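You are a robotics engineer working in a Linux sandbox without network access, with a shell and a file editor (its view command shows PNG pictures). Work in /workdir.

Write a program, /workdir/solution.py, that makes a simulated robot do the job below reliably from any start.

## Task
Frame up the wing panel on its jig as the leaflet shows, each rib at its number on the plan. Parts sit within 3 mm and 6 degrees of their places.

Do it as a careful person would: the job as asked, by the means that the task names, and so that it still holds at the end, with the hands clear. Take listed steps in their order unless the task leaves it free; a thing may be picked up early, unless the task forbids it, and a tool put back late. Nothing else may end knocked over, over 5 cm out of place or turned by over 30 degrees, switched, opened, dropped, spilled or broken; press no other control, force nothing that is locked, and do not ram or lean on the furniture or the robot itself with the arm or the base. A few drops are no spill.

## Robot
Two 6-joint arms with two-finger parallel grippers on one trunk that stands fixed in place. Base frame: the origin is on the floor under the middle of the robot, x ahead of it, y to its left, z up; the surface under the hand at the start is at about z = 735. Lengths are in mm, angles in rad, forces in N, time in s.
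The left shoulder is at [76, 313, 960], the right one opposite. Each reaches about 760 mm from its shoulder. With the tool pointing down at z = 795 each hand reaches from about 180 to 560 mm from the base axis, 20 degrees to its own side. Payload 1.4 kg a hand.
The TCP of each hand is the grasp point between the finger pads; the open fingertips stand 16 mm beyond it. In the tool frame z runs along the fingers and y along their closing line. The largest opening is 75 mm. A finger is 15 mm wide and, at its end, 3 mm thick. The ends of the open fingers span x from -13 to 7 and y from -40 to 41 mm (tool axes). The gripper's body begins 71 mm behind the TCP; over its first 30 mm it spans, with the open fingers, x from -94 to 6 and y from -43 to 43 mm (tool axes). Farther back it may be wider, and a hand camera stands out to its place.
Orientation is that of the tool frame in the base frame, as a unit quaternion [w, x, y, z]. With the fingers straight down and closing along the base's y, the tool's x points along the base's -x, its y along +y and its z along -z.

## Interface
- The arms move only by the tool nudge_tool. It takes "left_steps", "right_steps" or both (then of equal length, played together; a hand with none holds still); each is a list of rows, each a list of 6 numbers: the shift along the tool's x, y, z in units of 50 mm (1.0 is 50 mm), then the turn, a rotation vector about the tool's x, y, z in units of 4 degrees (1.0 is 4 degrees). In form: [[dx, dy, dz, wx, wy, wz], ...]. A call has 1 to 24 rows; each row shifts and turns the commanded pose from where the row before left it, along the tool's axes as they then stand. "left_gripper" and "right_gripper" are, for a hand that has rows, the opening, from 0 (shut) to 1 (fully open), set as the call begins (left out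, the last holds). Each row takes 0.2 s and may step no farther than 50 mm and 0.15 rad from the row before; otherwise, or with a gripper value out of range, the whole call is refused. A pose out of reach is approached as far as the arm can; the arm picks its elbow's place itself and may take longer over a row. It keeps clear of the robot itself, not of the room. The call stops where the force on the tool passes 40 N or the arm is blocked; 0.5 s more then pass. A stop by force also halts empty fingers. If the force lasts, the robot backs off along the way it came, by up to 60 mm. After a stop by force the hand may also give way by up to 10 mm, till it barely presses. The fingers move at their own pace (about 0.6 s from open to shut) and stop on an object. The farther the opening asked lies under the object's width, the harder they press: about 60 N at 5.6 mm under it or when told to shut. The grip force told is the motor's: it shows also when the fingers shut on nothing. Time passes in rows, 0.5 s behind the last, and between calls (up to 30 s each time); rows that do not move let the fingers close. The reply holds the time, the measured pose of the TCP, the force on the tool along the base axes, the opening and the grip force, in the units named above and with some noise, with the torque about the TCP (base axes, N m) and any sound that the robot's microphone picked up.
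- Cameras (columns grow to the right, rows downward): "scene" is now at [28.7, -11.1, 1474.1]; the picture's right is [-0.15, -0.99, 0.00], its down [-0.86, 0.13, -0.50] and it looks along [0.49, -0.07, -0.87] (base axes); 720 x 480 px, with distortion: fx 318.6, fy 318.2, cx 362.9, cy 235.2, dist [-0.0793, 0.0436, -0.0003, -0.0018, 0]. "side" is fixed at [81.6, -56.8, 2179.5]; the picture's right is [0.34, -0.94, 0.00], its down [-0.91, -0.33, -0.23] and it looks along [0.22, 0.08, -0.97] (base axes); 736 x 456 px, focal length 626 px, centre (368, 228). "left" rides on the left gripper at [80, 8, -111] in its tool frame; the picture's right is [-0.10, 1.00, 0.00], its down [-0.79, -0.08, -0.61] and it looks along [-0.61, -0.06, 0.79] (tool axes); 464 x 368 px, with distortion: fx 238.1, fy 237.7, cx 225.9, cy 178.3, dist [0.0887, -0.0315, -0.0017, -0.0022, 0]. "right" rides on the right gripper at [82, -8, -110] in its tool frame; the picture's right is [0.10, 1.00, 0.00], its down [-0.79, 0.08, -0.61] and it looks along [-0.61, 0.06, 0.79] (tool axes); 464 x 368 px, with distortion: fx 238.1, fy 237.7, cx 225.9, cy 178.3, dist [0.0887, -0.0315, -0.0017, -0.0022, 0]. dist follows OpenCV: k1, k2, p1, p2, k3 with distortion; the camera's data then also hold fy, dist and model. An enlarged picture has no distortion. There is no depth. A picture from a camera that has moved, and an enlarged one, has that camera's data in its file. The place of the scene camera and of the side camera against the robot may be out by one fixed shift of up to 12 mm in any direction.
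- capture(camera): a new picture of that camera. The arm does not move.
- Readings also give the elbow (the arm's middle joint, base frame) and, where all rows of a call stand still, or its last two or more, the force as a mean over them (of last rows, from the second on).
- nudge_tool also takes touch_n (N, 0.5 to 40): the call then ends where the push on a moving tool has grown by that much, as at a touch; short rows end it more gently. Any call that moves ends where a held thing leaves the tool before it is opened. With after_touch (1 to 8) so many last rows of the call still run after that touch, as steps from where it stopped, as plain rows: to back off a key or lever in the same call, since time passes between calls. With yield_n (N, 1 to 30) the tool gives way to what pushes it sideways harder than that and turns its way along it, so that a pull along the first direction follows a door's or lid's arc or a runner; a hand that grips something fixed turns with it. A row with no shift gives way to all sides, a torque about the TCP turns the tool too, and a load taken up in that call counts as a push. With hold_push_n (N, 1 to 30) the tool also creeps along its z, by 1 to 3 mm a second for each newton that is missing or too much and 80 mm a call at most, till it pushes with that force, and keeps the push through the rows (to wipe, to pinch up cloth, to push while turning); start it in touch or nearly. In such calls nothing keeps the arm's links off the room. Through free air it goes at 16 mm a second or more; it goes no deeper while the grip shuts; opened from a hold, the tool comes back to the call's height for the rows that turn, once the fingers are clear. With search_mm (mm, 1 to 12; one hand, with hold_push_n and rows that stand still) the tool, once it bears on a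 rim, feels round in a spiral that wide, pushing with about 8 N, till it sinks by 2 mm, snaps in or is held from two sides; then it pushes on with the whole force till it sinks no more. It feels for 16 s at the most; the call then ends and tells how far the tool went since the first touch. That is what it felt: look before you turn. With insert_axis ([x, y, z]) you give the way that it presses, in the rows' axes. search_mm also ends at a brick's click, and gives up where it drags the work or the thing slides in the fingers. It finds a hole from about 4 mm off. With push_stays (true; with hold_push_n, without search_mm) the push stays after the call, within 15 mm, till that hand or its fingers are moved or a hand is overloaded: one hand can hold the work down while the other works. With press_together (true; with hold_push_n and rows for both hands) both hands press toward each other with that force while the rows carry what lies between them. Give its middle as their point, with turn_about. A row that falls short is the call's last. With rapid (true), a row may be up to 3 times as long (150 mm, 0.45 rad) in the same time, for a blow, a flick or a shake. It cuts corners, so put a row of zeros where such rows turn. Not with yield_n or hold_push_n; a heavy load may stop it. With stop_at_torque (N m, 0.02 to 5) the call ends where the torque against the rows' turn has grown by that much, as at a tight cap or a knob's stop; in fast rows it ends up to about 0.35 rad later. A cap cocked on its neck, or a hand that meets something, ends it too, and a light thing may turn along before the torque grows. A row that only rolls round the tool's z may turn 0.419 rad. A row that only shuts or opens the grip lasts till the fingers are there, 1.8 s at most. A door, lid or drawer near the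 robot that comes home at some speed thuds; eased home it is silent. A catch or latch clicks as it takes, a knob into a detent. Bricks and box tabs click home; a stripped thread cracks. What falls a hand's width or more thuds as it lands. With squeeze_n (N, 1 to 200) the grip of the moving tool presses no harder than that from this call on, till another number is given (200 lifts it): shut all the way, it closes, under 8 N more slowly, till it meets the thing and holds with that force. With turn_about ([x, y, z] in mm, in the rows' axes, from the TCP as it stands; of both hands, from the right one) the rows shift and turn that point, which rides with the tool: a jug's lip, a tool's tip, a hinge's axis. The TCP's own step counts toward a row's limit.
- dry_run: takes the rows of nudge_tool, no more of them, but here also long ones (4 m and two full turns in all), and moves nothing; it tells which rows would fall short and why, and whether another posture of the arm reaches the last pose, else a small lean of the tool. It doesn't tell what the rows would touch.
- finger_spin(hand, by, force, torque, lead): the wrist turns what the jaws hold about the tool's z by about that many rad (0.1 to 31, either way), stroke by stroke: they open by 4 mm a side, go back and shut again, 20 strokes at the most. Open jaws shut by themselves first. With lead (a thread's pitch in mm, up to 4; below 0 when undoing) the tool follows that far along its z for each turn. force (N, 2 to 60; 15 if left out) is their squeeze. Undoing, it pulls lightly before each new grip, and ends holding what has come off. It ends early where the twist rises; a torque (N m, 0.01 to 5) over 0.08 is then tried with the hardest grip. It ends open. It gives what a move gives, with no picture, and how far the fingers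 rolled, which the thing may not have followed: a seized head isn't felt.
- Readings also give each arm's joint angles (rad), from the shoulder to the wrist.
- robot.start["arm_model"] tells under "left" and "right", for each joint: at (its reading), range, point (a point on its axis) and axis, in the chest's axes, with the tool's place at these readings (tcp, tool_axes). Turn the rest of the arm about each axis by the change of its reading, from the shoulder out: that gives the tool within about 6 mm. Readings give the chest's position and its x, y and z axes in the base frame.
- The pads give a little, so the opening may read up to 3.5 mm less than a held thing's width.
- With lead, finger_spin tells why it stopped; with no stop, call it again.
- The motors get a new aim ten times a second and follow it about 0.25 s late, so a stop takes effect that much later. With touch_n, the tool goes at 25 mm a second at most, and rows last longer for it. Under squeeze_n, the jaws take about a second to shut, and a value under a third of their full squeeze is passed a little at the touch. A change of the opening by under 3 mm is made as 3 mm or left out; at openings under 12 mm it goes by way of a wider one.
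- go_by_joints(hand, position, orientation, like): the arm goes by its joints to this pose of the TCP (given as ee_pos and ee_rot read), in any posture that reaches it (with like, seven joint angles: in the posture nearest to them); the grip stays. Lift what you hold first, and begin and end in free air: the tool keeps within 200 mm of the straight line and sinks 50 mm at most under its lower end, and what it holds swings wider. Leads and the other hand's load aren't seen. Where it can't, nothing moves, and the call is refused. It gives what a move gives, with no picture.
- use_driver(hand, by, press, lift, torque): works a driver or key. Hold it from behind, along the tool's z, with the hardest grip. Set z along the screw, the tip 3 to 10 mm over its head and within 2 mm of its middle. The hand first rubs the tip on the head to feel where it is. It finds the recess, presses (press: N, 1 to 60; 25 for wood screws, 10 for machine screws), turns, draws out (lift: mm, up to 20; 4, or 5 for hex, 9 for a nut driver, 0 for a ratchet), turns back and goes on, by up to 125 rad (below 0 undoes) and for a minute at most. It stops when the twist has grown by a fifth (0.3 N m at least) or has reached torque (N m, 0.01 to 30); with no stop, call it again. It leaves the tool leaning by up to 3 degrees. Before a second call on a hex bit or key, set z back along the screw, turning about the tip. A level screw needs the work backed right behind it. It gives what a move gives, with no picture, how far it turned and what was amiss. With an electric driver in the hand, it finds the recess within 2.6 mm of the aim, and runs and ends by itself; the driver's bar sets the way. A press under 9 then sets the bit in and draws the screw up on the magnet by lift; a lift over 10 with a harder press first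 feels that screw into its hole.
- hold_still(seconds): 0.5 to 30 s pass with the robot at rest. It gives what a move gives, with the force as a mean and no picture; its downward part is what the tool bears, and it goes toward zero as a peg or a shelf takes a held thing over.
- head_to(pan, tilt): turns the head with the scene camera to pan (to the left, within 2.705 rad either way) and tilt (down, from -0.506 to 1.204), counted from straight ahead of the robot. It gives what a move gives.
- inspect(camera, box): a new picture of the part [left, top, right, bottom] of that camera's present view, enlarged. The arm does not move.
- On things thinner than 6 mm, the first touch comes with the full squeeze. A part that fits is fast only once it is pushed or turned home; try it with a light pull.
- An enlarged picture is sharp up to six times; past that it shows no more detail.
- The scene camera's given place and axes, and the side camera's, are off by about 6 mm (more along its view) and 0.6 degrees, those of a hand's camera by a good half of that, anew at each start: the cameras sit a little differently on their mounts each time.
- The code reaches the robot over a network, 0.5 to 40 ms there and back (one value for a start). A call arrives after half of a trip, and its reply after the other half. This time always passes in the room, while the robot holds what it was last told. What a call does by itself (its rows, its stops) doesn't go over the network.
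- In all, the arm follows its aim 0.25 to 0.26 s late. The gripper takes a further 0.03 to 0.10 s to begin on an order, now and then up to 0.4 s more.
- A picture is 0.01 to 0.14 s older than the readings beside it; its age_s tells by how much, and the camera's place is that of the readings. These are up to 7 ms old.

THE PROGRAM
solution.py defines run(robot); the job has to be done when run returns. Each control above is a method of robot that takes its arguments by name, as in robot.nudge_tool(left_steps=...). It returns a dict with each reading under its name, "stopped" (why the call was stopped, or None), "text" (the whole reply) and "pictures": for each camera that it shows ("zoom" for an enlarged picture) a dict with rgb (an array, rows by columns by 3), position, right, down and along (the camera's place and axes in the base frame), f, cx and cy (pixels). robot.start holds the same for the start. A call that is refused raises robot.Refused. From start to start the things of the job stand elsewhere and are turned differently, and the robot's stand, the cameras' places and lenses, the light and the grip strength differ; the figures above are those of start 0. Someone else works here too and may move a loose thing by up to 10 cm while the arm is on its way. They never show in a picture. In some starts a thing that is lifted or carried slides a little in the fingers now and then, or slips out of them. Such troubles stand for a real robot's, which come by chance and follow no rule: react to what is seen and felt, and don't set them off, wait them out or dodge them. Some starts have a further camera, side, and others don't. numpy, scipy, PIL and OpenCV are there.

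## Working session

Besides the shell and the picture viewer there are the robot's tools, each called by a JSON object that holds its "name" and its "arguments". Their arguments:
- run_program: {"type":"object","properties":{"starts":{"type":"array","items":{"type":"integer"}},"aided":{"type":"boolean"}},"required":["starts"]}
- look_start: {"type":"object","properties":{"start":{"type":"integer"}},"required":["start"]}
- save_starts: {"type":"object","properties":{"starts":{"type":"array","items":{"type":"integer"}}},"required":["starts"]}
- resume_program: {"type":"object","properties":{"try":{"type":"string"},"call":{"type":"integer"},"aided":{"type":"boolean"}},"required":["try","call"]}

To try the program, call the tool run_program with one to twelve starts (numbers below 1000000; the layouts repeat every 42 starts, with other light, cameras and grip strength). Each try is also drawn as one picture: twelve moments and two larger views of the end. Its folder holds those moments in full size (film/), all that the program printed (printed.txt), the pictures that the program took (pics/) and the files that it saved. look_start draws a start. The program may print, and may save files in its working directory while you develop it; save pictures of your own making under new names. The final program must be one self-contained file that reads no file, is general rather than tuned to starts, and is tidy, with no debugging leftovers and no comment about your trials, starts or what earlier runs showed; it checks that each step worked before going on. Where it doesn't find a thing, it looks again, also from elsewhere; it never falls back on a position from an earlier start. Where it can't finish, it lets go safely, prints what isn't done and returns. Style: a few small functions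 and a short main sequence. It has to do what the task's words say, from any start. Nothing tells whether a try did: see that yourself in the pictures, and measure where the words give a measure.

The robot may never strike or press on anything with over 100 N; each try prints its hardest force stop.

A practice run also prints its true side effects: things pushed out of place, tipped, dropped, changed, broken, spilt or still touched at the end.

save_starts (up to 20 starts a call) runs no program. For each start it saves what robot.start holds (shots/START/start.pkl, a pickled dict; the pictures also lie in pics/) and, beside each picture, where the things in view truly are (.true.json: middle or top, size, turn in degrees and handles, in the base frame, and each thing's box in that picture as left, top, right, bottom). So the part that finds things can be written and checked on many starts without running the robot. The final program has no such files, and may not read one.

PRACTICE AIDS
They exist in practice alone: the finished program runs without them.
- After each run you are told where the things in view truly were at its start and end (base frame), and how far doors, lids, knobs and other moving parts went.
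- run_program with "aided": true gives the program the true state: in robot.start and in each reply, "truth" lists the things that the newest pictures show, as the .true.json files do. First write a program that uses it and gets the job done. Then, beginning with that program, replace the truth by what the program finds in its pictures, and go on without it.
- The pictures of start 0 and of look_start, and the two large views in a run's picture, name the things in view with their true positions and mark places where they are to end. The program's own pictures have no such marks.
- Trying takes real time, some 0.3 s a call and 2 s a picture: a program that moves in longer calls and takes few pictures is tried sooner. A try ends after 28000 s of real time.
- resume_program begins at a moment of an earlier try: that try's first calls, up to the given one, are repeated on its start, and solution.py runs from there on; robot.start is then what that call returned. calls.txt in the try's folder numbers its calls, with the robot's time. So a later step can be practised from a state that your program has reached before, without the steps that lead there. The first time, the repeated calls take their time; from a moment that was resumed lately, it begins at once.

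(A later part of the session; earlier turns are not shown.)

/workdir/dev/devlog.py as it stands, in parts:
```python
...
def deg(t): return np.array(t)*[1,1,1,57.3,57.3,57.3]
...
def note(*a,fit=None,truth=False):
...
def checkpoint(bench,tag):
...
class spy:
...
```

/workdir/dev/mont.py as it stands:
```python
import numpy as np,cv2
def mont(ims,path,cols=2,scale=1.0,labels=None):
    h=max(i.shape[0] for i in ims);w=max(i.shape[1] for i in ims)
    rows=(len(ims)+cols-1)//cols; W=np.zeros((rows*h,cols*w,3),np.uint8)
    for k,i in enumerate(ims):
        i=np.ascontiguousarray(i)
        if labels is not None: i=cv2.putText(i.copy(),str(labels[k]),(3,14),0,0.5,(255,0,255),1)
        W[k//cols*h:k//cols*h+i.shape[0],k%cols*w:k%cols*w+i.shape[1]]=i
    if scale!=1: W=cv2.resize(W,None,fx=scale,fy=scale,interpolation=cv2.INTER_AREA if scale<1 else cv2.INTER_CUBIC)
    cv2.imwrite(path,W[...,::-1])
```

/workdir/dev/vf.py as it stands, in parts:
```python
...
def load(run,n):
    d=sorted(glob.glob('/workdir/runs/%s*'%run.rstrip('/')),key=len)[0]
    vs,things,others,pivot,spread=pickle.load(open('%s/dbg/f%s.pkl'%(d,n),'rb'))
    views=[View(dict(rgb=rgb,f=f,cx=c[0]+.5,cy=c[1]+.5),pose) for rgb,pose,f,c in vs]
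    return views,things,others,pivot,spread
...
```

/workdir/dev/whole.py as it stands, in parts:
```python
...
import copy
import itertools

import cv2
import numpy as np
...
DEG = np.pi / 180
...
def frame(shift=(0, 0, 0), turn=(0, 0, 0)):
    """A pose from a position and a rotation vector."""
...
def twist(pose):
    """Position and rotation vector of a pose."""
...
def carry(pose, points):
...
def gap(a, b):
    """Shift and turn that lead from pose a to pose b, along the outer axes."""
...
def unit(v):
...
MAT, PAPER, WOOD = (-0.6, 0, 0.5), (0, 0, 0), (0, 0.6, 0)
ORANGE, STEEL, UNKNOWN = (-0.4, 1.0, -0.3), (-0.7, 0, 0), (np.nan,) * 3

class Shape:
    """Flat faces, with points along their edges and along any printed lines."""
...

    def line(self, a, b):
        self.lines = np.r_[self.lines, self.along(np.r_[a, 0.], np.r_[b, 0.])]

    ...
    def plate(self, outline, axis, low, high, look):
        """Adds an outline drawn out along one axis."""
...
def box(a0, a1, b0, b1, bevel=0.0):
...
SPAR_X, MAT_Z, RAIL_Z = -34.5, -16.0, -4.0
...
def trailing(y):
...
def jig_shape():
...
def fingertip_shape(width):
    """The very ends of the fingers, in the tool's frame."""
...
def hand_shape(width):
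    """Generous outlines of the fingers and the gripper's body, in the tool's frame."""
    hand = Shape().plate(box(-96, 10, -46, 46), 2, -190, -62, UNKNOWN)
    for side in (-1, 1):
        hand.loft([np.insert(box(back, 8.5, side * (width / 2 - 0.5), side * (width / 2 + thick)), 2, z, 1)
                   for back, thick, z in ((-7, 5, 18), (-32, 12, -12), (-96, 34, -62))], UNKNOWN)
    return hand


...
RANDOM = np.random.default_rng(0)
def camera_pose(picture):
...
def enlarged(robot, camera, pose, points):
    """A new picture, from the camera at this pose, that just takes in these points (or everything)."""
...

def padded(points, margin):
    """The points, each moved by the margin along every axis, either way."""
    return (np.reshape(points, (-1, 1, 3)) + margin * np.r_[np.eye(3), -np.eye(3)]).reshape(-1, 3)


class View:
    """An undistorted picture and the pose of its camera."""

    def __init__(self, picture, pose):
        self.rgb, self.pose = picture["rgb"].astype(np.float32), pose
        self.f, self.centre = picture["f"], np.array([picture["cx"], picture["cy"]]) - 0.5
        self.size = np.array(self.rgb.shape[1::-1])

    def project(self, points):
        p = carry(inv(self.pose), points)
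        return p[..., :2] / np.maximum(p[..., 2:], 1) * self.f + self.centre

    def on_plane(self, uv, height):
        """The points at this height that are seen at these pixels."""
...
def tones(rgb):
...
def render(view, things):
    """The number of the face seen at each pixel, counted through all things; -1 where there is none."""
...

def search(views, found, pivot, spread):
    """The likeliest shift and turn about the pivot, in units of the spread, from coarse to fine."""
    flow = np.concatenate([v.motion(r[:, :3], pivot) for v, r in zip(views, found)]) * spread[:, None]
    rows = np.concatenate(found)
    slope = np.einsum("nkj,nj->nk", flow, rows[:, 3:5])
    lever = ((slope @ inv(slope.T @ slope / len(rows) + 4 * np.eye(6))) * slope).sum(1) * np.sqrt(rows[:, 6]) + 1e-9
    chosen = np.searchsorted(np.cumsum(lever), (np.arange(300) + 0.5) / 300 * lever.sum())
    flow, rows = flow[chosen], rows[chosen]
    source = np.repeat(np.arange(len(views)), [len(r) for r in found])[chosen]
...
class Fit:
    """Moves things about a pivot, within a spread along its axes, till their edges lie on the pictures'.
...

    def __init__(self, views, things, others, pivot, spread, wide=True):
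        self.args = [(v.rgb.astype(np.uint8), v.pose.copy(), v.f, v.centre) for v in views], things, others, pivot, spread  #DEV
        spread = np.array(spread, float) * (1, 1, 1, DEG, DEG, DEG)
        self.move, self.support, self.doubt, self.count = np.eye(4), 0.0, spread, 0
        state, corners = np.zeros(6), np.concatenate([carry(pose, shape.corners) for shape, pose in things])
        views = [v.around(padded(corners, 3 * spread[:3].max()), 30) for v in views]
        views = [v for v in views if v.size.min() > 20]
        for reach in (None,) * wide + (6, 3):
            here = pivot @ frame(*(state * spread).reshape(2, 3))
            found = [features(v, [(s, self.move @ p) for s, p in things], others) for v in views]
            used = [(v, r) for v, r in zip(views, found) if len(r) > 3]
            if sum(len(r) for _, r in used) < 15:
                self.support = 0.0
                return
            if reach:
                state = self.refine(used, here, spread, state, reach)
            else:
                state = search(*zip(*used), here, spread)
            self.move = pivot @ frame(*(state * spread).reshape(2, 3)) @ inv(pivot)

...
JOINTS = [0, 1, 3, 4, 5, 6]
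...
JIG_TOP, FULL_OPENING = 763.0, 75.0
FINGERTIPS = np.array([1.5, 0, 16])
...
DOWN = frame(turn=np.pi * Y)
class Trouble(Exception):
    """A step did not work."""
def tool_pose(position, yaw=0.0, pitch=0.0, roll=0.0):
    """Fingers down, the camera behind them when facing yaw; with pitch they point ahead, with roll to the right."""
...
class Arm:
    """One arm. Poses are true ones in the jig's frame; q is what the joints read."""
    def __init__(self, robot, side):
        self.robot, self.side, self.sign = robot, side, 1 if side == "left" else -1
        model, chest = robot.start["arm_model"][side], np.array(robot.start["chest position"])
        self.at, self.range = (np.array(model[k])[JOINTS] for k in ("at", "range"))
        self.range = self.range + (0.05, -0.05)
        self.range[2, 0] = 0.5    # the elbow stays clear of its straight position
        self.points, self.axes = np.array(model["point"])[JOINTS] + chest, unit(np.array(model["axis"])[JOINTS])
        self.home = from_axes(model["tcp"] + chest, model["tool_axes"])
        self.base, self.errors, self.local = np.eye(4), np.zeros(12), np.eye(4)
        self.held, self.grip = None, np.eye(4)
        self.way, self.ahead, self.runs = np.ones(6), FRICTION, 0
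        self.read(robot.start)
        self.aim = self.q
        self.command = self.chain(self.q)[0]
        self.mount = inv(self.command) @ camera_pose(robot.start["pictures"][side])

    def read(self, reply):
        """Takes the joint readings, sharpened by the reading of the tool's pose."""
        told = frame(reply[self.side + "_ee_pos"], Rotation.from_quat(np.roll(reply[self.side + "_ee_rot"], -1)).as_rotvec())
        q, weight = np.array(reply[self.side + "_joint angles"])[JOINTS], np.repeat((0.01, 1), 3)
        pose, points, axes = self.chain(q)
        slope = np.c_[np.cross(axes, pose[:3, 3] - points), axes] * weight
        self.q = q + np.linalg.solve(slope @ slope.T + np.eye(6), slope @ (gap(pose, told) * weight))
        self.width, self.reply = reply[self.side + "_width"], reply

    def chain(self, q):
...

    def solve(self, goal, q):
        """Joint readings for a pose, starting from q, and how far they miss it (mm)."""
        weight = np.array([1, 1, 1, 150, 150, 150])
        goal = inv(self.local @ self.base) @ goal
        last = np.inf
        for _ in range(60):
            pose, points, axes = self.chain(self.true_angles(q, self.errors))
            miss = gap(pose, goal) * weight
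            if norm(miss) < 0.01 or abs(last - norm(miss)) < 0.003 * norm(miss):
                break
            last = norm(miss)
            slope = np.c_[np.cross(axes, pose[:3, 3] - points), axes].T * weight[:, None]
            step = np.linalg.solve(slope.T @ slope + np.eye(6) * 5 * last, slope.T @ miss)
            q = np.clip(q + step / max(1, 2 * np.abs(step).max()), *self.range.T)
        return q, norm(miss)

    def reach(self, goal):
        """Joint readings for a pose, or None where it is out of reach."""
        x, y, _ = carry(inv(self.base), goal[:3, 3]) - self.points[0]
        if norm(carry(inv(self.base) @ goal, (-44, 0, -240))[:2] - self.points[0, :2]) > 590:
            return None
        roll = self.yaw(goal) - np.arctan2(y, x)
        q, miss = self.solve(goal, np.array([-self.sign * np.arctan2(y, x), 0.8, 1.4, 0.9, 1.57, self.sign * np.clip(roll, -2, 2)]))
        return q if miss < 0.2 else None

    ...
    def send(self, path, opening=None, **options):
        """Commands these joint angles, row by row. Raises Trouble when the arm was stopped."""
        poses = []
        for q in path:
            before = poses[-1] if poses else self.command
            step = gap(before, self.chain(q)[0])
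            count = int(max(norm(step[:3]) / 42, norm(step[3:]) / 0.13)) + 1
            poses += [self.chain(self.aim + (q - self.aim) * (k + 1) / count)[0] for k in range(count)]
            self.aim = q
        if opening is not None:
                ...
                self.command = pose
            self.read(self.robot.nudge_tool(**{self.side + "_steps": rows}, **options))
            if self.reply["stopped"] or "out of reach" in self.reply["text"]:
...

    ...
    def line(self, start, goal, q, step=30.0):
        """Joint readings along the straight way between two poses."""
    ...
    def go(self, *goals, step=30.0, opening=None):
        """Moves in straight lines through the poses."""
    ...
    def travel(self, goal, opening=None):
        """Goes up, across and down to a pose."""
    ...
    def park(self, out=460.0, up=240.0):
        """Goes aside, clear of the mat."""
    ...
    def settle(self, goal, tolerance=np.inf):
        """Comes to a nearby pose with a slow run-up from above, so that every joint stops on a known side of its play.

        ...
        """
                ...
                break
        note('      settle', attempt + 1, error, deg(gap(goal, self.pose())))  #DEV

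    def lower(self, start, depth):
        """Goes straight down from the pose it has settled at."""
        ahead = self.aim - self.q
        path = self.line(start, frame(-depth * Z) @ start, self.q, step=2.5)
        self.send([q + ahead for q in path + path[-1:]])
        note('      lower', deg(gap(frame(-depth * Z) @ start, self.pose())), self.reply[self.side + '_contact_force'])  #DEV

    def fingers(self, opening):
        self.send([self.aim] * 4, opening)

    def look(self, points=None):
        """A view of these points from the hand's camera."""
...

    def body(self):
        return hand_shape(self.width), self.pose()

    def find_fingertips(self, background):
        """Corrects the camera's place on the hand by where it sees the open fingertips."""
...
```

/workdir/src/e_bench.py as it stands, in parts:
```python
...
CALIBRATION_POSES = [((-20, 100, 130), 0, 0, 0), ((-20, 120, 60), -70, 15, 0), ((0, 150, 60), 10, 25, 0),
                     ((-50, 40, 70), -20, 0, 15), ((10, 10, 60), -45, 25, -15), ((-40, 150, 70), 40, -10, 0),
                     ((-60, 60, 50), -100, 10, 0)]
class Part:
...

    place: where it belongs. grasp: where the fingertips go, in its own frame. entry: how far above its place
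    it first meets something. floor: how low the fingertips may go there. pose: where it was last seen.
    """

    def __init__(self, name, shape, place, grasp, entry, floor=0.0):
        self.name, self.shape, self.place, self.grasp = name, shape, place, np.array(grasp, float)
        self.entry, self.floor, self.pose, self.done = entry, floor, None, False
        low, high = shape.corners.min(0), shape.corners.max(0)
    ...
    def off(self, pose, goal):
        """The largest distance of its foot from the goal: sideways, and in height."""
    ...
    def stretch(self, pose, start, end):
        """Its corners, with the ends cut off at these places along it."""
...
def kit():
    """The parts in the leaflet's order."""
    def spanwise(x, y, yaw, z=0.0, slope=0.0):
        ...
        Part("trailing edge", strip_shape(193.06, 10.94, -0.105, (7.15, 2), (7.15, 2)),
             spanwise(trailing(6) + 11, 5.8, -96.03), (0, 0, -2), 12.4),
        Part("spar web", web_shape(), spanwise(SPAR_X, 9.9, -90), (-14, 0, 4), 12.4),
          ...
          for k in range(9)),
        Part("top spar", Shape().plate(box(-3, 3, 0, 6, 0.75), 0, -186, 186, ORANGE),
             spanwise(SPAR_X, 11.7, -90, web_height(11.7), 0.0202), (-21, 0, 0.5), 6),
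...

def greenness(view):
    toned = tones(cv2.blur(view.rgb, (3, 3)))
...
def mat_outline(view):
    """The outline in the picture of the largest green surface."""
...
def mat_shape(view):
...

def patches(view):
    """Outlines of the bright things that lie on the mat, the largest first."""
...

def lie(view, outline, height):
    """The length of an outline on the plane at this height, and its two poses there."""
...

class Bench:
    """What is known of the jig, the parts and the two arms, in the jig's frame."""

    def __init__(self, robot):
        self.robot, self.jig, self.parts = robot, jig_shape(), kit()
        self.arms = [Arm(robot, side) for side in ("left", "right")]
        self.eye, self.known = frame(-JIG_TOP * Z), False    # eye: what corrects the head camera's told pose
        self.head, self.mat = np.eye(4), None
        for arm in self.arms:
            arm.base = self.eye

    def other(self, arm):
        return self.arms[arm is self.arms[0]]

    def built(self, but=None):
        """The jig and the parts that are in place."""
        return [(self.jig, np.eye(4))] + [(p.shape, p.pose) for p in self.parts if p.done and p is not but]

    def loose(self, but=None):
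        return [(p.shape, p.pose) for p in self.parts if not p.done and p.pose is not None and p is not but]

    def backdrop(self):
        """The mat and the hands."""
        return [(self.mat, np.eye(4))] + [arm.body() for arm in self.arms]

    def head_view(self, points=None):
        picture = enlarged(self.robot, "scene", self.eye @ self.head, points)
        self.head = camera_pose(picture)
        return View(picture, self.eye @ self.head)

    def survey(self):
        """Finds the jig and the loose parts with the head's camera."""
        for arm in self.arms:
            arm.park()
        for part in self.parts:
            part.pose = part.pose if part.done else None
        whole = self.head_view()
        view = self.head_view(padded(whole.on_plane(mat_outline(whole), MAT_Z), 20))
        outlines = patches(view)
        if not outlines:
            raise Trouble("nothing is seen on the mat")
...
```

```bash
cd /workdir; cp -r src dev/src_028; python3 - <<'P'
import re
def sub(f,a,b,n=1):
    s=open(f).read(); assert s.count(a)>=1,(f,a); assert n!=1 or s.count(a)==1,(f,a,s.count(a)); open(f,'w').write(s.replace(a,b))
A,B,C,D,E,F=['src/'+x+'.py' for x in 'a_geo b_shapes c_vision d_arm e_bench f_job'.split()]
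sub(A,"import itertools\n","import itertools\nfrom contextlib import suppress\n")
sub(B,"ORANGE, STEEL, UNKNOWN = (-0.4, 1.0, -0.3), (-0.7, 0, 0), (np.nan,) * 3","SPRUCE, ORANGE, STEEL, UNKNOWN = (0, 0.76, -0.1), (-0.4, 1.0, -0.3), (-0.7, 0, 0), (np.nan,) * 3")
sub(B,'''    """Generous outlines of the fingers and the gripper's body, in the tool's frame."""
    hand = Shape().plate(box(-96, 10, -46, 46), 2, -190, -62, UNKNOWN)
''','''    """Generous outlines of the fingers, the gripper's body and its camera, in the tool's frame."""
    hand = Shape().plate(box(-96, 10, -46, 46), 2, -190, -62, UNKNOWN).plate(box(10, 108, -32, 32), 2, -150, -95, UNKNOWN)
''')
# ---- vision
sub(C,'''    """An undistorted picture and the pose of its camera."""

    def __init__(self, picture, pose):
        self.rgb, self.pose = picture["rgb"].astype(np.float32), pose
''','''    """An undistorted picture, the pose of its camera, and the hands that may hide things in it."""

    def __init__(self, picture, pose):
        self.rgb, self.pose, self.hands = picture["rgb"].astype(np.float32), pose, []
''')
sub(C,"[(s, self.move @ p) for s, p in things], others) for v in views]","moved(self.move, things), others + v.hands) for v in views]")
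sub(C,"(v.rgb.astype(np.uint8), v.pose.copy(), v.f, v.centre) for v","(v.rgb.astype(np.uint8), v.pose.copy(), v.f, v.centre, v.hands) for v")
sub(C,"def padded(points, margin):",'''def moved(move, things):
    return [(shape, move @ pose) for shape, pose in things]


def padded(points, margin):''')
sub(C,"pivot, spread, wide=True):","pivot, spread):")
sub(C,"for reach in (None,) * wide + (6, 3):","for reach in (None, 6, 3):")
open(C,'a').write('''

def track(views, things, others, pivot, spread, enough=0.7):
    """A fit that also searches much farther off, unless it has found enough nearby."""
    near = Fit(views, things, others, pivot, spread)
    if near.support > enough:
        return near
    rough = Fit(views, things, others, pivot, np.multiply(spread, 4))
    far = Fit(views, moved(rough.move, things), others, rough.move @ pivot, spread)
    far.move = far.move @ rough.move
    if far.support > near.support + 0.1: note('   WIDE', near.support, far.support, deg(twist(inv(pivot) @ far.move @ pivot)))  #DEV
    far.args = near.args  #DEV
    return far if far.support > near.support + 0.1 else near
''')
# ---- arm
sub(D,'''        self.at, self.range = (np.array(model[k])[JOINTS] for k in ("at", "range"))
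        self.range = self.range + (0.05, -0.05)
        self.range[2, 0] = 0.5    # the elbow stays clear of its straight position
''','''        self.at, self.range = (np.array(model[k])[JOINTS] for k in ("at", "range"))
        self.range[2, 0] = 0.4    # the elbow stays clear of its straight position
''')
sub(D,"self.held, self.grip = None, np.eye(4)\n","self.mate, self.held, self.grip = None, None, np.eye(4)\n")
sub(D,'''        self.width, self.reply = reply[self.side + "_width"], reply
''','''        self.told, self.width, self.reply = told, reply[self.side + "_width"], reply

    def take_in(self, reply):
        self.read(reply)
        self.mate.read(reply)

    def within_range(self, q, margin):
        return np.clip(q, self.range[:, 0] + margin, self.range[:, 1] - margin)
''')
sub(D,"def solve(self, goal, q):","def solve(self, goal, q, margin=0.04):")
sub(D,"q = np.clip(q + step / max(1, 2 * np.abs(step).max()), *self.range.T)","q = self.within_range(q + step / max(1, 2 * np.abs(step).max()), margin)")
sub(D,'''        q, miss = self.solve(goal, np.array([-self.sign * np.arctan2(y, x), 0.8, 1.4, 0.9, 1.57, self.sign * np.clip(roll, -2, 2)]))
''','''        guess = np.array([-self.sign * np.arctan2(y, x), 0.8, 1.4, 0.9, 1.57, self.sign * np.clip(roll, -2, 2)])
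        q, miss = self.solve(goal, guess, margin=0.1)
''')
sub(D,'''        for q in path:
            before = poses[-1]''','''        for q in self.within_range(path, 0.005):
            before = poses[-1]''')
s=open(D).read()
i=s.index('            self.read(self.robot.nudge_tool('); j=s.index('    def line(self')
s=s[:i]+'''            self.take_in(self.robot.nudge_tool(**{self.side + "_steps": rows}, **options))
            why = self.reply["stopped"] or "out of reach" in self.reply["text"] and "fell short"
            if why:
                note('SHORT', [line for line in self.reply['text'].split('\\n') if 'reach' in line or 'stop' in line].__repr__())  #DEV
                self.restart()
                self.mate.restart()
                raise Trouble(f"the {self.side} arm {why}")

    def restart(self):
        """After a move that was cut short, makes the place where the arm stands its command."""
        here = {key: self.reply[f"{self.side}_{name}"]
                for key, name in (("position", "ee_pos"), ("orientation", "ee_rot"), ("like", "joint angles"))}
        self.aim, self.command, self.runs = self.q, self.told, 0
        with suppress(self.robot.Refused):
            self.take_in(self.robot.go_by_joints(hand=self.side, **here))

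'''+s[j:]
open(D,'w').write(s)
sub(D,'''        note('      settle', attempt + 1, error, deg(gap(goal, self.pose())))  #DEV
''','''        note('      settle', attempt + 1, error, deg(gap(goal, self.pose())))  #DEV
        if error > 3 * tolerance + 4:
            raise Trouble(f"the {self.side} arm does not come to its pose")
''')
sub(D,'''    def lower(self, start, depth):''','''    def lower(self, start, depth, **options):''')
sub(D,"self.send([q + ahead for q in path + path[-1:]])","self.send([q + ahead for q in path + path[-1:]], **options)")
sub(D,'''    def fingers(self, opening):
        self.send([self.aim] * 4, opening)
''','''    def lift(self, height):
        self.go(frame(height * Z) @ self.pose(), step=5)

    def fingers(self, opening):
        self.send([self.aim] * 4, opening)

    def holds(self):
        """Whether the part that it took is still between the fingers."""
        return self.held is not None and 0.7 * self.held.width - 1.5 < self.width < 1.2 * self.held.width + 6

    def let_go(self):
        self.fingers(1.2 * self.width + 20)
        self.held = None
        self.lift(25)
''')
sub(D,'''    def body(self):
        return hand_shape(self.width), self.pose()

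''','')
# ---- bench
sub(E,"(0, 0, -2), 12.4),","(0, 0, -2), 7),")
sub(E,"spanwise(trailing(6) + 11, 5.8, -96.03)","spanwise(trailing(6) + 10.95, 5.3, -96.03)")
sub(E,"0, -186, 186, ORANGE)","0, -186, 186, SPRUCE)")
sub(E,"self.entry, self.floor, self.pose, self.done = entry, floor, None, False","self.entry, self.floor, self.pose, self.home, self.done = entry, floor, None, None, False")
sub(E,"it first meets something. floor: how low the fingertips may go there. pose: where it was last seen.","it first meets something. floor: how low the fingertips may go there. pose: where it was last seen.\n    home: where it was first taken from.")
s=open(E).read()
i=s.index('def patches(view):'); j=s.index('def lie(view')
s=s[:i]+'''def patches(view, known):
    """Outlines of the bright things that lie on the mat and are none of the known ones, the largest first."""
    mat = cv2.fillPoly(np.zeros(view.size[::-1], np.uint8), [mat_outline(view)], 1) * (render(view, known) < 0)
    mat = cv2.erode(mat, np.ones((3, 3), np.uint8)) > 0
    toned = tones(view.rgb)
    light, warm, green = np.moveaxis(toned - np.median(toned[mat & (toned[..., 2] > 0.22)], 0), -1, 0)
    bright = mat & (green < -0.22) & (warm + np.maximum(light, 0) > 0.56)
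    outlines = cv2.findContours(bright.astype(np.uint8), cv2.RETR_EXTERNAL, cv2.CHAIN_APPROX_NONE)[0]
    return sorted((o[:, 0].astype(np.float32) for o in outlines if len(o) > 50), key=cv2.contourArea, reverse=True)


'''+s[j:]
i=s.index('class Bench:')
s=s[:i]+'''class Bench:
    """What is known of the jig, the parts and the two arms, in the jig's frame."""

    def __init__(self, robot):
        self.robot, self.jig, self.parts = robot, jig_shape(), kit()
        self.arms = left, right = Arm(robot, "left"), Arm(robot, "right")
        left.mate, right.mate = right, left
        self.eye = left.base = right.base = frame(-JIG_TOP * Z)    # eye: what corrects the head camera's told pose
        self.head, self.mat, self.known = np.eye(4), None, False

    def built(self):
        """The jig and the parts that are in place."""
        return [(self.jig, np.eye(4))] + [(p.shape, p.pose) for p in self.parts if p.done]

    def around(self, but=None):
        """The mat and the loose parts."""
        return [(self.mat, np.eye(4))] + self.loose(but)

    def loose(self, but=None):
        return [(p.shape, p.pose) for p in self.parts if not p.done and p.pose is not None and p is not but]

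    def hands(self):
        return [(hand_shape(arm.width), arm.pose()) for arm in self.arms]

    def head_view(self, points=None):
        picture = enlarged(self.robot, "scene", self.eye @ self.head, points)
        self.head = camera_pose(picture)
        view = View(picture, self.eye @ self.head)
        view.hands = self.hands()
        return view

    def survey(self):
        """Finds the jig and the loose parts with the head's camera."""
        for arm in self.arms:
            arm.park()
        whole = self.head_view()
        view = self.head_view(padded(whole.on_plane(mat_outline(whole), MAT_Z), 20))
        self.mat = mat_shape(view)
        self.find_jig(view)
        view.pose = self.eye @ self.head
        self.mat = mat_shape(view)
        low, high = self.mat.corners.min(0), self.mat.corners.max(0)
        tiles = [self.head_view(padded(low + (high - low) * (x, y, 1), 130))
                 for x in (0.25, 0.8) for y in (0.125, 0.375, 0.625, 0.875)]
        self.confirm_parts(tiles)
        self.find_parts(view, tiles)

    def find_jig(self, overview):
        """Moves the frame of all that is known to where the jig now stands."""
        outlines = patches(overview, [])
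        if not outlines:
            raise Trouble("nothing is seen on the mat")
        view = self.head_view(padded(overview.on_plane(outlines[0], 0), 15))
        view.hands = []
        spread = [6, 6, 0.01, 0.01, 0.01, 1.5] if self.known else [6, 6, 12, 1, 1, 1.5]
        guesses = [pose @ frame(turn=np.pi / 2 * Z) for pose in lie(overview, outlines[0], 0)[1]] + [np.eye(4)] * self.known
        fits = [track([view], moved(guess, self.built()), [(self.mat, frame(-30 * Z))], guess, spread, 0.2) for guess in guesses]
        fit, guess = max(zip(fits, guesses), key=lambda pair: pair[0].support)
        note('jig', [f.support for f in fits], twist(fit.move @ guess), fit=fit)  #DEV
        if fit.support < 0.4:
            raise Trouble("the jig is not found")
        change = inv(fit.move @ guess)
        level = frame(turn=np.arctan2(change[1, 0], change[0, 0]) * Z)
        level[:3, 3] = carry(change, view.pose[:3, 3]) - carry(level, view.pose[:3, 3])
        self.eye, self.known = change @ self.eye, True
        for arm in self.arms:
            arm.base = level @ arm.base
        for part in self.parts:
            part.home = part.home if part.home is None else level @ part.home

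    def confirm_parts(self, views):
        """Keeps the loose parts that lie about where they were last seen or where they belong, and forgets the others."""
        for part in self.parts:
            if not part.done and part.pose is not None:
                others, poses = self.built() + self.around(part), (part.pose, part.place)
                fits = [Fit(views, [(part.shape, pose)], others, pose @ frame(part.middle), [3, 3, 2, 2, 1, 1]) for pose in poses]
                fit, pose = max(zip(fits, poses), key=lambda pair: pair[0].support)
                note('confirm', part.name, [f.support for f in fits], deg(twist(fit.move @ pose)), fit=fit)  #DEV
                part.pose = fit.move @ pose if fit.support > (0.55 if over_jig(pose) else 0.75) else None

    def find_parts(self, overview, views):
        """Tries each missing part on each outline of about its length, and pairs them off by how well they fit."""
        wanted, outlines = [p for p in self.parts if p.pose is None], patches(overview, self.built() + self.loose())
        support, poses, others = np.zeros((len(wanted), len(outlines))), {}, self.built() + self.around()
        for (i, part), (j, outline) in itertools.product(enumerate(wanted), enumerate(outlines)):
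            for rest in (MAT_Z, RAIL_Z)[:1 + part.long]:
                length, guesses = lie(overview, outline, rest + part.height / 2)
                guesses = [guess for guess in guesses if not part.reversible or guess[:3, 0] @ part.place[:3, 0] > 0]
                for guess in guesses if -9 < length - part.length < 18 else []:
                    pose = guess @ frame(-part.middle)
                    fit = Fit(views, [(part.shape, pose)], others, guess, [4, 4, 0.7, 0.2, 0.2, 400 / part.length])
                    if fit.support > support[i, j]:
                        support[i, j], poses[i, j] = fit.support, fit.move @ pose
        note('parts\\n', support)  #DEV
        for i, j in zip(*linear_sum_assignment(-support)):
            if support[i, j] > 0.45:
                wanted[i].pose = poses[i, j]
                note(wanted[i].name, support[i, j], deg(twist(poses[i, j])))  #DEV

    def stands(self, part):
        """Poses on free mat for a part, with room for the fingers; those between the arms come first."""
        for arm in self.arms:
            if not arm.held:
                arm.park()
        view = self.head_view(self.mat.corners)
        cells = np.dstack(np.mgrid[180:700:2, -560:560:2, 0:1][..., 0])
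        spots = carry(self.arms[0].base, cells) * (1, 1, 0) + MAT_Z * Z
        free = cv2.remap(greenness(view), view.project(spots).astype(np.float32), None, cv2.INTER_NEAREST)
        room = cv2.erode(2 * cv2.distanceTransform(free, cv2.DIST_L2, 5), np.ones((1, int(part.length - part.width) // 2)))
        spare = room - 0.75 * part.width - 13
        cost = np.where(spare > 0, norm(cells - (300, 0, 0), axis=2) - 25 * np.minimum(spare, 8), np.inf)
        while cost.min() < np.inf:
            spot = spots[np.unravel_index(cost.argmin(), cost.shape)]
            cost[norm(spots - spot, axis=2) < 50] = np.inf
            for yaw in (90, -90):
                yield frame(spot, yaw * DEG * Z) @ frame(-part.middle * (1, 1, 0))

    def hand_view(self, arm, points, things, others, shift, turn):
        """A hand's view of these points. It and that hand's pose are corrected by things whose places are known."""
        view = arm.look(points)
        view.hands = self.hands()
        fit = track([view], things, others, view.pose, [shift] * 3 + [turn] * 3, 0.55)
        note('   register', fit.support, fit.count, deg(twist(inv(view.pose) @ inv(fit.move) @ view.pose)), fit=fit)  #DEV
        if fit.support < 0.35:
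            raise Trouble(f"the {arm.side} hand does not see what it should")
        view.pose, arm.local = inv(fit.move) @ view.pose, inv(fit.move) @ arm.local
        view.hands = self.hands()
        return view

    def calibrate(self, arm):
        """Learns where the fingertips and the hand's camera truly are, from views of the jig."""
        sightings, base, background = [], arm.base, [(self.mat, np.eye(4))]
        for (x, y, z), yaw, pitch, roll in CALIBRATION_POSES:
            goal = tool_pose((x, arm.sign * y, z), arm.sign * yaw, pitch, arm.sign * roll)
            if arm.reach(goal) is None:
                continue
            arm.go(goal, opening=FULL_OPENING)
            arm.settle(goal)
            if not sightings:
                arm.find_fingertips(self.built() + background)
                mount = arm.mount
            view = self.hand_view(arm, None, self.built(), background, *((12, 3) if len(sightings) < 2 else (4, 1)))
            sightings.append((arm.q, view.pose))
            arm.calibrate(sightings, base, mount)
        arm.park()

    def locate(self, part, arm):
        """Measures a loose part from the hand above it."""
        view = self.hand_view(arm, None, self.built() + self.loose(), [(self.mat, np.eye(4))], 3, 0.6)
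        pivot = part.pose @ frame(part.grasp)
        fit = track([view], [(part.shape, part.pose)], self.built() + self.around(part), pivot, [2, 2, 0.3, 0.2, 0.1, 1])
        note('  locate', fit.support, fit.count, deg(twist(inv(pivot) @ fit.move @ pivot)), 'doubt', deg(fit.doubt), fit=fit)  #DEV
        if fit.support < 0.45:
            raise Trouble(f"the {part.name} is not where it was")
        part.pose = fit.move @ part.pose

    def close_up(self, hand, part, pose, start, end):
        """A hand's view of a stretch of a part and of its place."""
        points = padded(np.r_[part.stretch(pose, start, end), part.stretch(part.place, start, end)], 20)
        return self.hand_view(hand, points, self.built(), self.around(part) + [(part.shape, pose)], 2.5, 0.5)

    def sight(self, part, arm, viewpoints, spread, enough=0.6):
        """Measures a part over the jig from the hand that brought it, and from the other one at its viewpoints."""
        def expected():
            return arm.pose() @ arm.grip if arm.held else part.pose

        helper = arm.mate
        tips, camera = carry(inv(expected()), [arm.pose()[:3, 3], (arm.pose() @ arm.mount)[:3, 3]])[:, 0]
        views = [self.close_up(arm, part, expected(), *sorted((tips, camera)))]
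        pose = expected()
        for viewpoint in sorted(viewpoints, key=lambda viewpoint: norm(viewpoint - helper.pose())):
            if norm(viewpoint - helper.pose()) > 15:
                with suppress(Trouble):
                    helper.travel(viewpoint, opening=FULL_OPENING)
            along = np.clip(carry(inv(pose), viewpoint[:3, 3])[0], -130, 130) if part.long else part.middle[0]
            views.append(self.close_up(helper, part, pose, along - 80, along + 80))
            views[-1].pose = pose @ inv(expected()) @ views[-1].pose    # the holding arm creeps meanwhile
        pivot = pose @ frame((tips, *part.middle[1:]))
        fit = track(views, [(part.shape, pose)], self.built() + self.around(part), pivot, spread, enough)
        note('  sight', part.name, fit.support, fit.count, 'moved', deg(twist(inv(pivot) @ fit.move @ pivot)), 'doubt', deg(fit.doubt), fit=fit)  #DEV
        if fit.support < 0.38:
            raise Trouble(f"the {part.name} is not where it should be")
        part.pose = fit.move @ pose
        if arm.held:
            arm.grip = arm.grip @ inv(pose) @ part.pose
        note('  at', deg(gap(part.place, part.pose)), truth=True)  #DEV


'''
s=s.replace('def greenness(view):','''def over_jig(pose):
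    return (np.abs(pose[:2, 3]) < (107, 235)).all()


def greenness(view):''')
open(E,'w').write(s)
P
cat > src/f_job.py <<'P'
from e_bench import *
# ---------------------------------------------------------------- planning a move


def grips(part, rough):
    """Ways to hold a part, as its pose in the tool's frame, each with a cost that grows with the tool's lean.

    Rough ones are only good for fetching it.
    """
    shifts, skews, pitches, rolls = (0,), (0,), (5, 15, 25, 33), (0,)
    if part.long:
        shifts, rolls = (0, 45, -45, 90, -90), range(-36, 37, 6)
    elif part.width < 10:
        rolls = range(-20, 21, 5)
    elif rough:
        skews, pitches = (0, 20, -20, 30, -30), (5, 15, 25, 33, 42)
    for shift, skew, yaw, pitch, roll in itertools.product(shifts, skews, (0, 180), pitches, rolls):
        tips = part.grasp + shift * X - part.width / 4 * abs(np.sin(roll * DEG)) * Z
        yield (abs(shift) / 4 + abs(skew) + (pitch - 5) / 2 + 3 * abs(roll),
               inv(tool_pose(tips, yaw + skew, pitch, roll) @ frame(-FINGERTIPS)))


def gripped(part, grip):
    """The grip once the fingers have shut: they centre a part, and square a narrow one."""
    pivot = carry(grip, (carry(inv(grip), FINGERTIPS)[0], *part.middle[1:]))
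    turn = np.cross(grip[:3, 1], Y * np.sign(grip[1, 1]))
    turn = unit(turn) * np.arcsin(norm(turn)) * (part.width < 10)
    return frame(pivot * (1, 0, 1), turn) @ frame(-pivot) @ grip


def effort(arm, tool):
    """The cost of a tool pose: a stretched arm is less exact, and one that reaches across nears the trunk and the other arm."""
    x, y, _ = carry(inv(arm.base), tool[:3, 3]) - arm.points[0]
    across, camera_inside = -arm.sign * y, -arm.sign * tool[1, 0] > 0.5
    return (0.7 * max(np.hypot(x, y) - 480, 0) + 0.1 * max(across - 313, 0)
            + 3 * max(np.arctan2(across, x) / DEG - 62, 0) + 10 * camera_inside)


def can_hold(arm, grip, pose):
    """Whether the arm reaches a part at this pose with some room to spare, also for its camera, and can lift it."""
    tool = pose @ inv(grip)
    outward = unit((tool[:3, 3] - carry(arm.base, arm.points[0])) * (1, 1, 0))
    camera = tool @ arm.mount
    return (camera[2, 3] > (48 if over_jig(camera) else 26)
            and all(arm.reach(frame(6 * outward + up * Z) @ tool) is not None for up in (30, 0)))


def viewpoint(helper, taken, points, yaws, backs):
    """A pose from which the free hand's camera sees one of these points, well clear of the room taken by the other hand."""
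    hand = hand_shape(FULL_OPENING).corners
    for point, back, pitch, yaw in itertools.product(points, backs, (25, 32), yaws):
        goal = tool_pose((*point[:2], 70), -helper.sign * yaw)
        goal = tool_pose(carry(goal, back * X), -helper.sign * yaw, pitch)
        apart = (helper.sign * carry(goal, hand)[:, 1]).min() - (helper.sign * taken[:, 1]).max()
        if apart > 35 and helper.reach(goal) is not None:
            return [goal]
    return []


def viewpoints(helper, part, grip):
    """Where the free hand looks at a part's place from: its side, and for a long one also its end."""
    taken = carry(part.place @ inv(grip), hand_shape(part.opening).corners)
    if not part.long:
        return viewpoint(helper, taken, [carry(part.place, part.grasp)], (80, 60), range(150, 331, 20))
    points = [carry(part.place, -helper.sign * out * X) for out in (160, 190, 220, 250)]
    return viewpoint(helper, taken, points, (15, 35), (40, 70, 100)) + viewpoint(helper, taken, points, (90, 75, 60), (40, 70))


def best_move(bench, part, start, goal, limit, whim):
    """The cheapest (cost, arm, grip) under a limit that takes a part from one pose to another.

    The cost is infinite if there is none. Whim blurs the costs, so that a new try goes another way.
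    """
    final = goal is part.place
    moves = [(lean + 0.3 * effort(arm, start @ inv(grip)) + (1 if final else 0.3) * effort(arm, goal @ inv(grip))
              + whim * RANDOM.random(), arm, grip) for lean, grip in grips(part, not final) for arm in bench.arms]
    for cost, arm, grip in sorted((move for move in moves if move[0] < limit), key=lambda move: move[0]):
        shut = gripped(part, grip)
        if can_hold(arm, grip, start) and can_hold(arm, shut, goal):
            if not final or len(viewpoints(arm.mate, part, shut)) > part.long:
                return cost, arm, grip
    return np.inf, None, None


def plan(bench, part, whim):
    """The arm, grip and goal of a part's next move: to its place, or to a stand from where it can be taken there."""
    best = *best_move(bench, part, part.pose, part.place, np.inf, whim), part.place
    if best[0] > RELAY_COST + 10 and not part.long:
        for count, stand in zip(range(40), bench.stands(part)):
            if count > 20 and best[1] is not None:
                break
            onward = RELAY_COST + best_move(bench, part, stand, part.place, best[0] - RELAY_COST, 0)[0]
            cost, arm, grip = best_move(bench, part, part.pose, stand, best[0] - onward, whim) if onward < best[0] else (np.inf,) * 3
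            if cost + onward < best[0]:
                best = cost + onward, arm, grip, stand
    if best[1] is None:
        raise Trouble(f"the {part.name} is out of reach")
    note('plan', part.name, best[0], best[1].side, deg(twist(inv(best[2]) @ DOWN)), deg(twist(best[3])))  #DEV
    return best[1:]


# ---------------------------------------------------------------- picking and placing


def shortfall(tool, width, floor):
    """How far above this pose the tool has to stay to keep its fingertips off the floor."""
    return max(floor - carry(tool, fingertip_shape(width).corners)[:, 2].min(), 0)


def pick(bench, part, arm, grip):
    """Looks at a part from just above it, takes it and lifts it."""
    def above(height):
        tool = part.pose @ inv(grip)
        return frame((height + shortfall(tool, part.opening, part.floor if over_jig(tool) else MAT_Z)) * Z) @ tool

    clear = part.height - part.grasp[2] + 12
    arm.travel(above(clear), opening=part.opening)
    arm.settle(above(clear))
    bench.locate(part, arm)
    arm.go(above(8), step=8)
    arm.settle(above(0), 1.1)
    part.home = part.pose if part.home is None else part.home
    arm.held, arm.grip = part, gripped(part, inv(arm.pose()) @ part.pose)
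    try:
        arm.fingers(0)
    except Trouble:    # one finger may touch first, and hard enough to stop the arm
        arm.fingers(0)
    note('  closed', arm.width, arm.reply[arm.side + '_finger_force'], deg(twist(inv(grip) @ inv(arm.pose()) @ part.pose)))  #DEV
    if not arm.holds():
        raise Trouble(f"the {part.name} is not between the fingers")
    arm.grip = gripped(part, inv(arm.pose()) @ part.pose)
    arm.lift(25)


def set_down(part, arm, stand):
    """Stands a held part somewhere else than in its place."""
    hover = frame(8 * Z) @ stand @ inv(arm.grip)
    arm.travel(frame(10 * Z) @ hover)
    arm.settle(hover, tolerance=2)
    arm.lower(hover, 10)
    part.pose = stand
    arm.let_go()


def insert(bench, part, arm, posts, first):
    """Lines a held part up just above its place and lowers it. Returns the drop that the fingers leave it."""
    def above(height):
        return frame(height * Z) @ part.place @ inv(arm.grip)

    hover = max(part.entry + 2.5, shortfall(above(0), arm.width, part.floor) + 1.5)
    if first:
        arm.travel(above(hover + 16))
    arm.settle(above(hover + (12 if first else 4)), 2.5)
    bench.sight(part, arm, posts, *(([3, 1, 3, 6 if part.long else 2, 2, 1], 1) if first else ([1, 1, 1, 2, 1, 0.5],)))
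    drop = shortfall(above(0), arm.width, part.floor)
    hover = max(part.entry + 2.5, drop + 1.5)
    arm.settle(above(hover), 0.6)
    arm.lower(above(hover), hover - drop + (4 if drop < 3 else 1))
    bench.sight(part, arm, posts, [1.5, 1, 2, 1.5, 1.5, 0.5])
    aside, height = part.off(part.pose, frame(drop * Z) @ part.place)
    note('  down off', aside, height, 'rest', drop)  #DEV
    if aside > (1.3 if drop > 5 else 2.5) or height > 3.5:
        raise Trouble(f"the {part.name} has not gone in")
    return drop


def place(bench, part, arm):
    """Puts a held part in its place, lets go once it is down, and checks how it sits."""
    posts = viewpoints(arm.mate, part, arm.grip) or [arm.mate.pose()]
    for tries_left in range(4, -1, -1):
        try:
            drop = insert(bench, part, arm, posts, first=not over_jig(arm.pose()) or tries_left % 4 == 0)
            break
        except Trouble as trouble:
            note('  RETRY', trouble)  #DEV
            if not tries_left or not arm.holds():
                raise
            arm.lift(part.entry + 3)
    arm.let_go()
    bench.sight(part, arm, posts, [1, 1, 1 + drop, 1.5, 1, 0.5])
    part.done = max(part.off(part.pose, part.place)) < 2.5
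    note('PLACED', part.name, part.done, *part.off(part.pose, part.place))  #DEV


def move(bench, part, whim):
    """Takes a part to its place, or to a stand on the way there."""
    if part.pose is None:
        raise Trouble(f"the {part.name} is not found")
    arm, grip, goal = plan(bench, part, whim)
    arm.mate.park(400, 130)
    arm.local = np.eye(4)
    pick(bench, part, arm, grip)
    if goal is part.place:
        place(bench, part, arm)
    else:
        set_down(part, arm, goal)


def spare_stand(bench, part, arm):
    """Where a held part can wait: on free mat, on its rails, or, for the web, on the plan beside its place."""
    if part.name == "spar web":
        return frame((28, -3, 0)) @ part.place
    stands = [] if part.long else itertools.islice(bench.stands(part), 30)
    return next((stand for stand in stands if can_hold(arm, arm.grip, stand)), part.home)


def empty_hands(bench):
    """Puts down whatever a hand still holds after a step that did not work."""
    for arm in bench.arms:
        arm.restart()
        if arm.holds():
            arm.lift(25)
            set_down(arm.held, arm, spare_stand(bench, arm.held, arm))
        elif arm.held:
            arm.let_go()


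def build(bench, part):
    """Tries till a part is in its place; after any trouble it starts over with empty hands and a new look."""
    troubles, unsure = 0, part.pose is None
    for _ in range(7):
        try:
            if unsure:
                empty_hands(bench)
                bench.survey()
            unsure = False
            move(bench, part, whim=6 * troubles)
        except (Trouble, bench.robot.Refused) as trouble:
            print(f"{part.name}: {trouble}")
            troubles, unsure = troubles + 1, True
        if part.done:
            return
    raise Trouble(f"the {part.name} is not in its place")


def run(robot):
    robot = spy(robot)  #DEV
    bench = Bench(robot)
    robot.head_to(pan=0.0, tilt=1.05)
    bench.survey()
    for arm in bench.arms:
        bench.calibrate(arm)
    finish(bench)


def finish(bench):
    for part in bench.parts:
        if not part.done:
            checkpoint(bench, part.name)  #DEV
            try:
                build(bench, part)
            except Trouble as trouble:
                print(trouble)
                with suppress(Trouble):
                    empty_hands(bench)
    for arm in bench.arms:
        arm.park()
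P
sed -i 's/^# ---------------------------------------------------------------- planning a move$/&\n\nRELAY_COST = 25/' src/f_job.py
sed -i 's/for rgb,pose,f,c in vs\]/for rgb,pose,f,c,*_ in vs]\n    for v,x in zip(views,vs): v.hands=x[4] if len(x)>4 else []/' dev/vf.py
dev/mk.sh; cd dev; cat > t13.py <<'P'
# plans and viewpoints for all layouts
from vf import *
import devlog, whole, time
old,start=pickle.load(open('../runs/024_start0/dbg/leading_edge.pkl','rb'))
class R: pass
r=R(); r.start=start
bench=Bench(r)
for a,b in zip(bench.arms,old.arms): a.mount=b.mount
whole.note=lambda *a,**k:None
store=[p.pose for p in old.parts]; K=kit(); store[12]=store[12]@frame(turn=np.pi*Z)
for jx,jy in [(393,-120),(393,-70),(393,-20),(393,80),(443,-120),(443,-70),(443,-20),(443,30),(443,80),(493,-70),(493,-20),(493,30),(493,80),(493,-120)]:
    for a in bench.arms: a.base=frame((-jx,-jy,-763)); a.errors*=0; a.local=np.eye(4)
    out=[]; t=time.time(); bench.stands=lambda p:(frame((-135-25*(p.width>30),y,-16),yaw*DEG*Z)@frame(-p.middle*(1,1,0)) for y in ((-jy,50-jy,-50-jy,-250-jy,250-jy,-300-jy) if p.width<30 else (-285,-335,290)) for yaw in (90,-90))
    for p,s in zip(K,store):
        p.pose=s; txt=''
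        try:
            for k in range(3):
                arm,grip,goal=plan(bench,p,0)
                tp=twist(inv(grip)@DOWN); fd=inv(grip)[:3,2]
                txt+='%s%d/%d'%(arm.side[0],np.degrees(np.arcsin(abs(fd[0]))).round(),np.degrees(np.arctan2(abs(fd[1]),-fd[2])).round())
                if p.long: txt+='@%d%s'%(tp[0],'i' if -arm.sign*(goal@inv(grip))[1,0]>.5 else '')
                if goal is p.place: break
                p.pose=goal; txt+='>'
        except Trouble as e: txt+='!'+str(e)[-14:]
        out.append(txt)
    print(jx,jy,' '.join(out),'%.0fs'%(time.time()-t),flush=True)
P
python3 t13.py
```

```text
393 -120 r33/0@52 r5/0@0 r5/0@-14 r5/0 l5/0 r5/0 l5/0 r5/0 l5/0>r5/0 r5/0 l5/0>r5/0 l5/0>r5/0 r5/0@-21 r5/0 4s
393 -70 r33/0@97 r15/0@2 r5/0@-14 r5/0>l5/0 l5/0 r5/0 l5/0 r5/0 l5/0>r5/0 r5/0 l5/0>r5/0 l5/0>r5/0 r5/0@-21 r5/0 5s
393 -20 r33/6@52 r25/0@5 l5/0@-13 r5/0>l5/0 l5/0 r5/0 l5/0 r5/0 l5/0 r5/0 l5/0>r5/0 l5/0>r5/0 l5/0@-20 r5/0 5s
393 80 l25/6@-5 l15/0@-2 l5/0@-13 r5/0>l5/0 l5/0 r5/0>l5/0 l5/0 r5/0 l5/10 r5/0 l5/0 l5/0 l5/0@-20 r5/0 4s
443 -120 r33/12@52 r25/6@5 r5/0@-14 r5/0>l5/0 l5/0 r5/0 l15/0 r5/0 l5/0>r5/0 r5/0 l5/0>r5/0 l5/5>r5/0 r5/0@-21 r23/9>r5/0 8s
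443 -70 r25/18@5 r25/6@50 r5/0@-14 r5/0>l5/0 l5/0 r5/0 l5/0 r5/0 l5/0>r5/0 r5/0 l5/0>r5/0 l5/5>r5/0 r5/0@-21 r23/9>r5/0 7s
443 -20 r25/18@50 r25/6@95 l5/0@-13 r5/0>l5/0 l5/0 r5/0>l5/0 l5/0 r5/0 l15/0 r5/0 l5/0>r5/0 l25/0>r5/0 l5/0@-20 r5/2>r5/0 7s
443 30 l33/12@-97 l15/6@-92 l5/0@-13 r5/0>l5/0 l5/0 r5/0>l5/0 l5/0 r5/0 l5/0 r5/0 l5/0>r5/0 l25/0>r5/0 l5/0@-20 r14/5>r5/0 7s
443 80 l33/12@-52 l15/6@-47 l5/0@-13 r5/0>l5/0 l5/0 r5/0>l5/0 l5/0 r5/0>l5/0 l5/0 r5/0 l15/0 l33/0>r5/0 l5/0@-20 r33/0 7s
493 -70 r25/24@95 r33/12@97 r5/0@-14 r5/0>l5/0 l5/0 r25/0 l15/0 r5/0 l5/0>r5/0 r5/0 l5/0>r5/0 l5/15>r5/0 r5/0@-21 !s out of reach 11s
493 -20 r25/30@50 r25/18@95 r5/0@30 r5/0>l5/0 l5/0 r5/0>l5/0 l5/0 r15/0 l5/0>r5/0 r5/0 l5/0>r5/0 l5/15>r5/0 l5/0@-20 r35/24>r5/0 11s
493 30 l33/24@-97 l15/18@-92 l5/0@-13 r5/0>l5/0 l5/0 r5/0>l5/0 l5/5 r5/0>l5/0 l15/0 r5/0 l5/0>r5/0 l5/15>r5/0 l5/0@-20 r28/18>r5/0 11s
493 80 l33/24@-52 l33/12@-97 l5/0@-13 r5/0>l5/0 l5/0 r5/0>l5/0 l5/5 r5/0>l5/0 l5/0 r15/0 l5/0>r5/0 l15/15>r5/0 l5/0@-20 r39/17>r5/0 12s
493 -120 r25/24@50 r25/12@95 r5/0@-14 r5/0>l5/0 l15/0 r25/0 l5/0>r5/0 r5/0 l5/0>r5/0 r5/0 l5/0>r5/0 l5/15>r5/0 r5/0@-21 !s out of reach 10s
```

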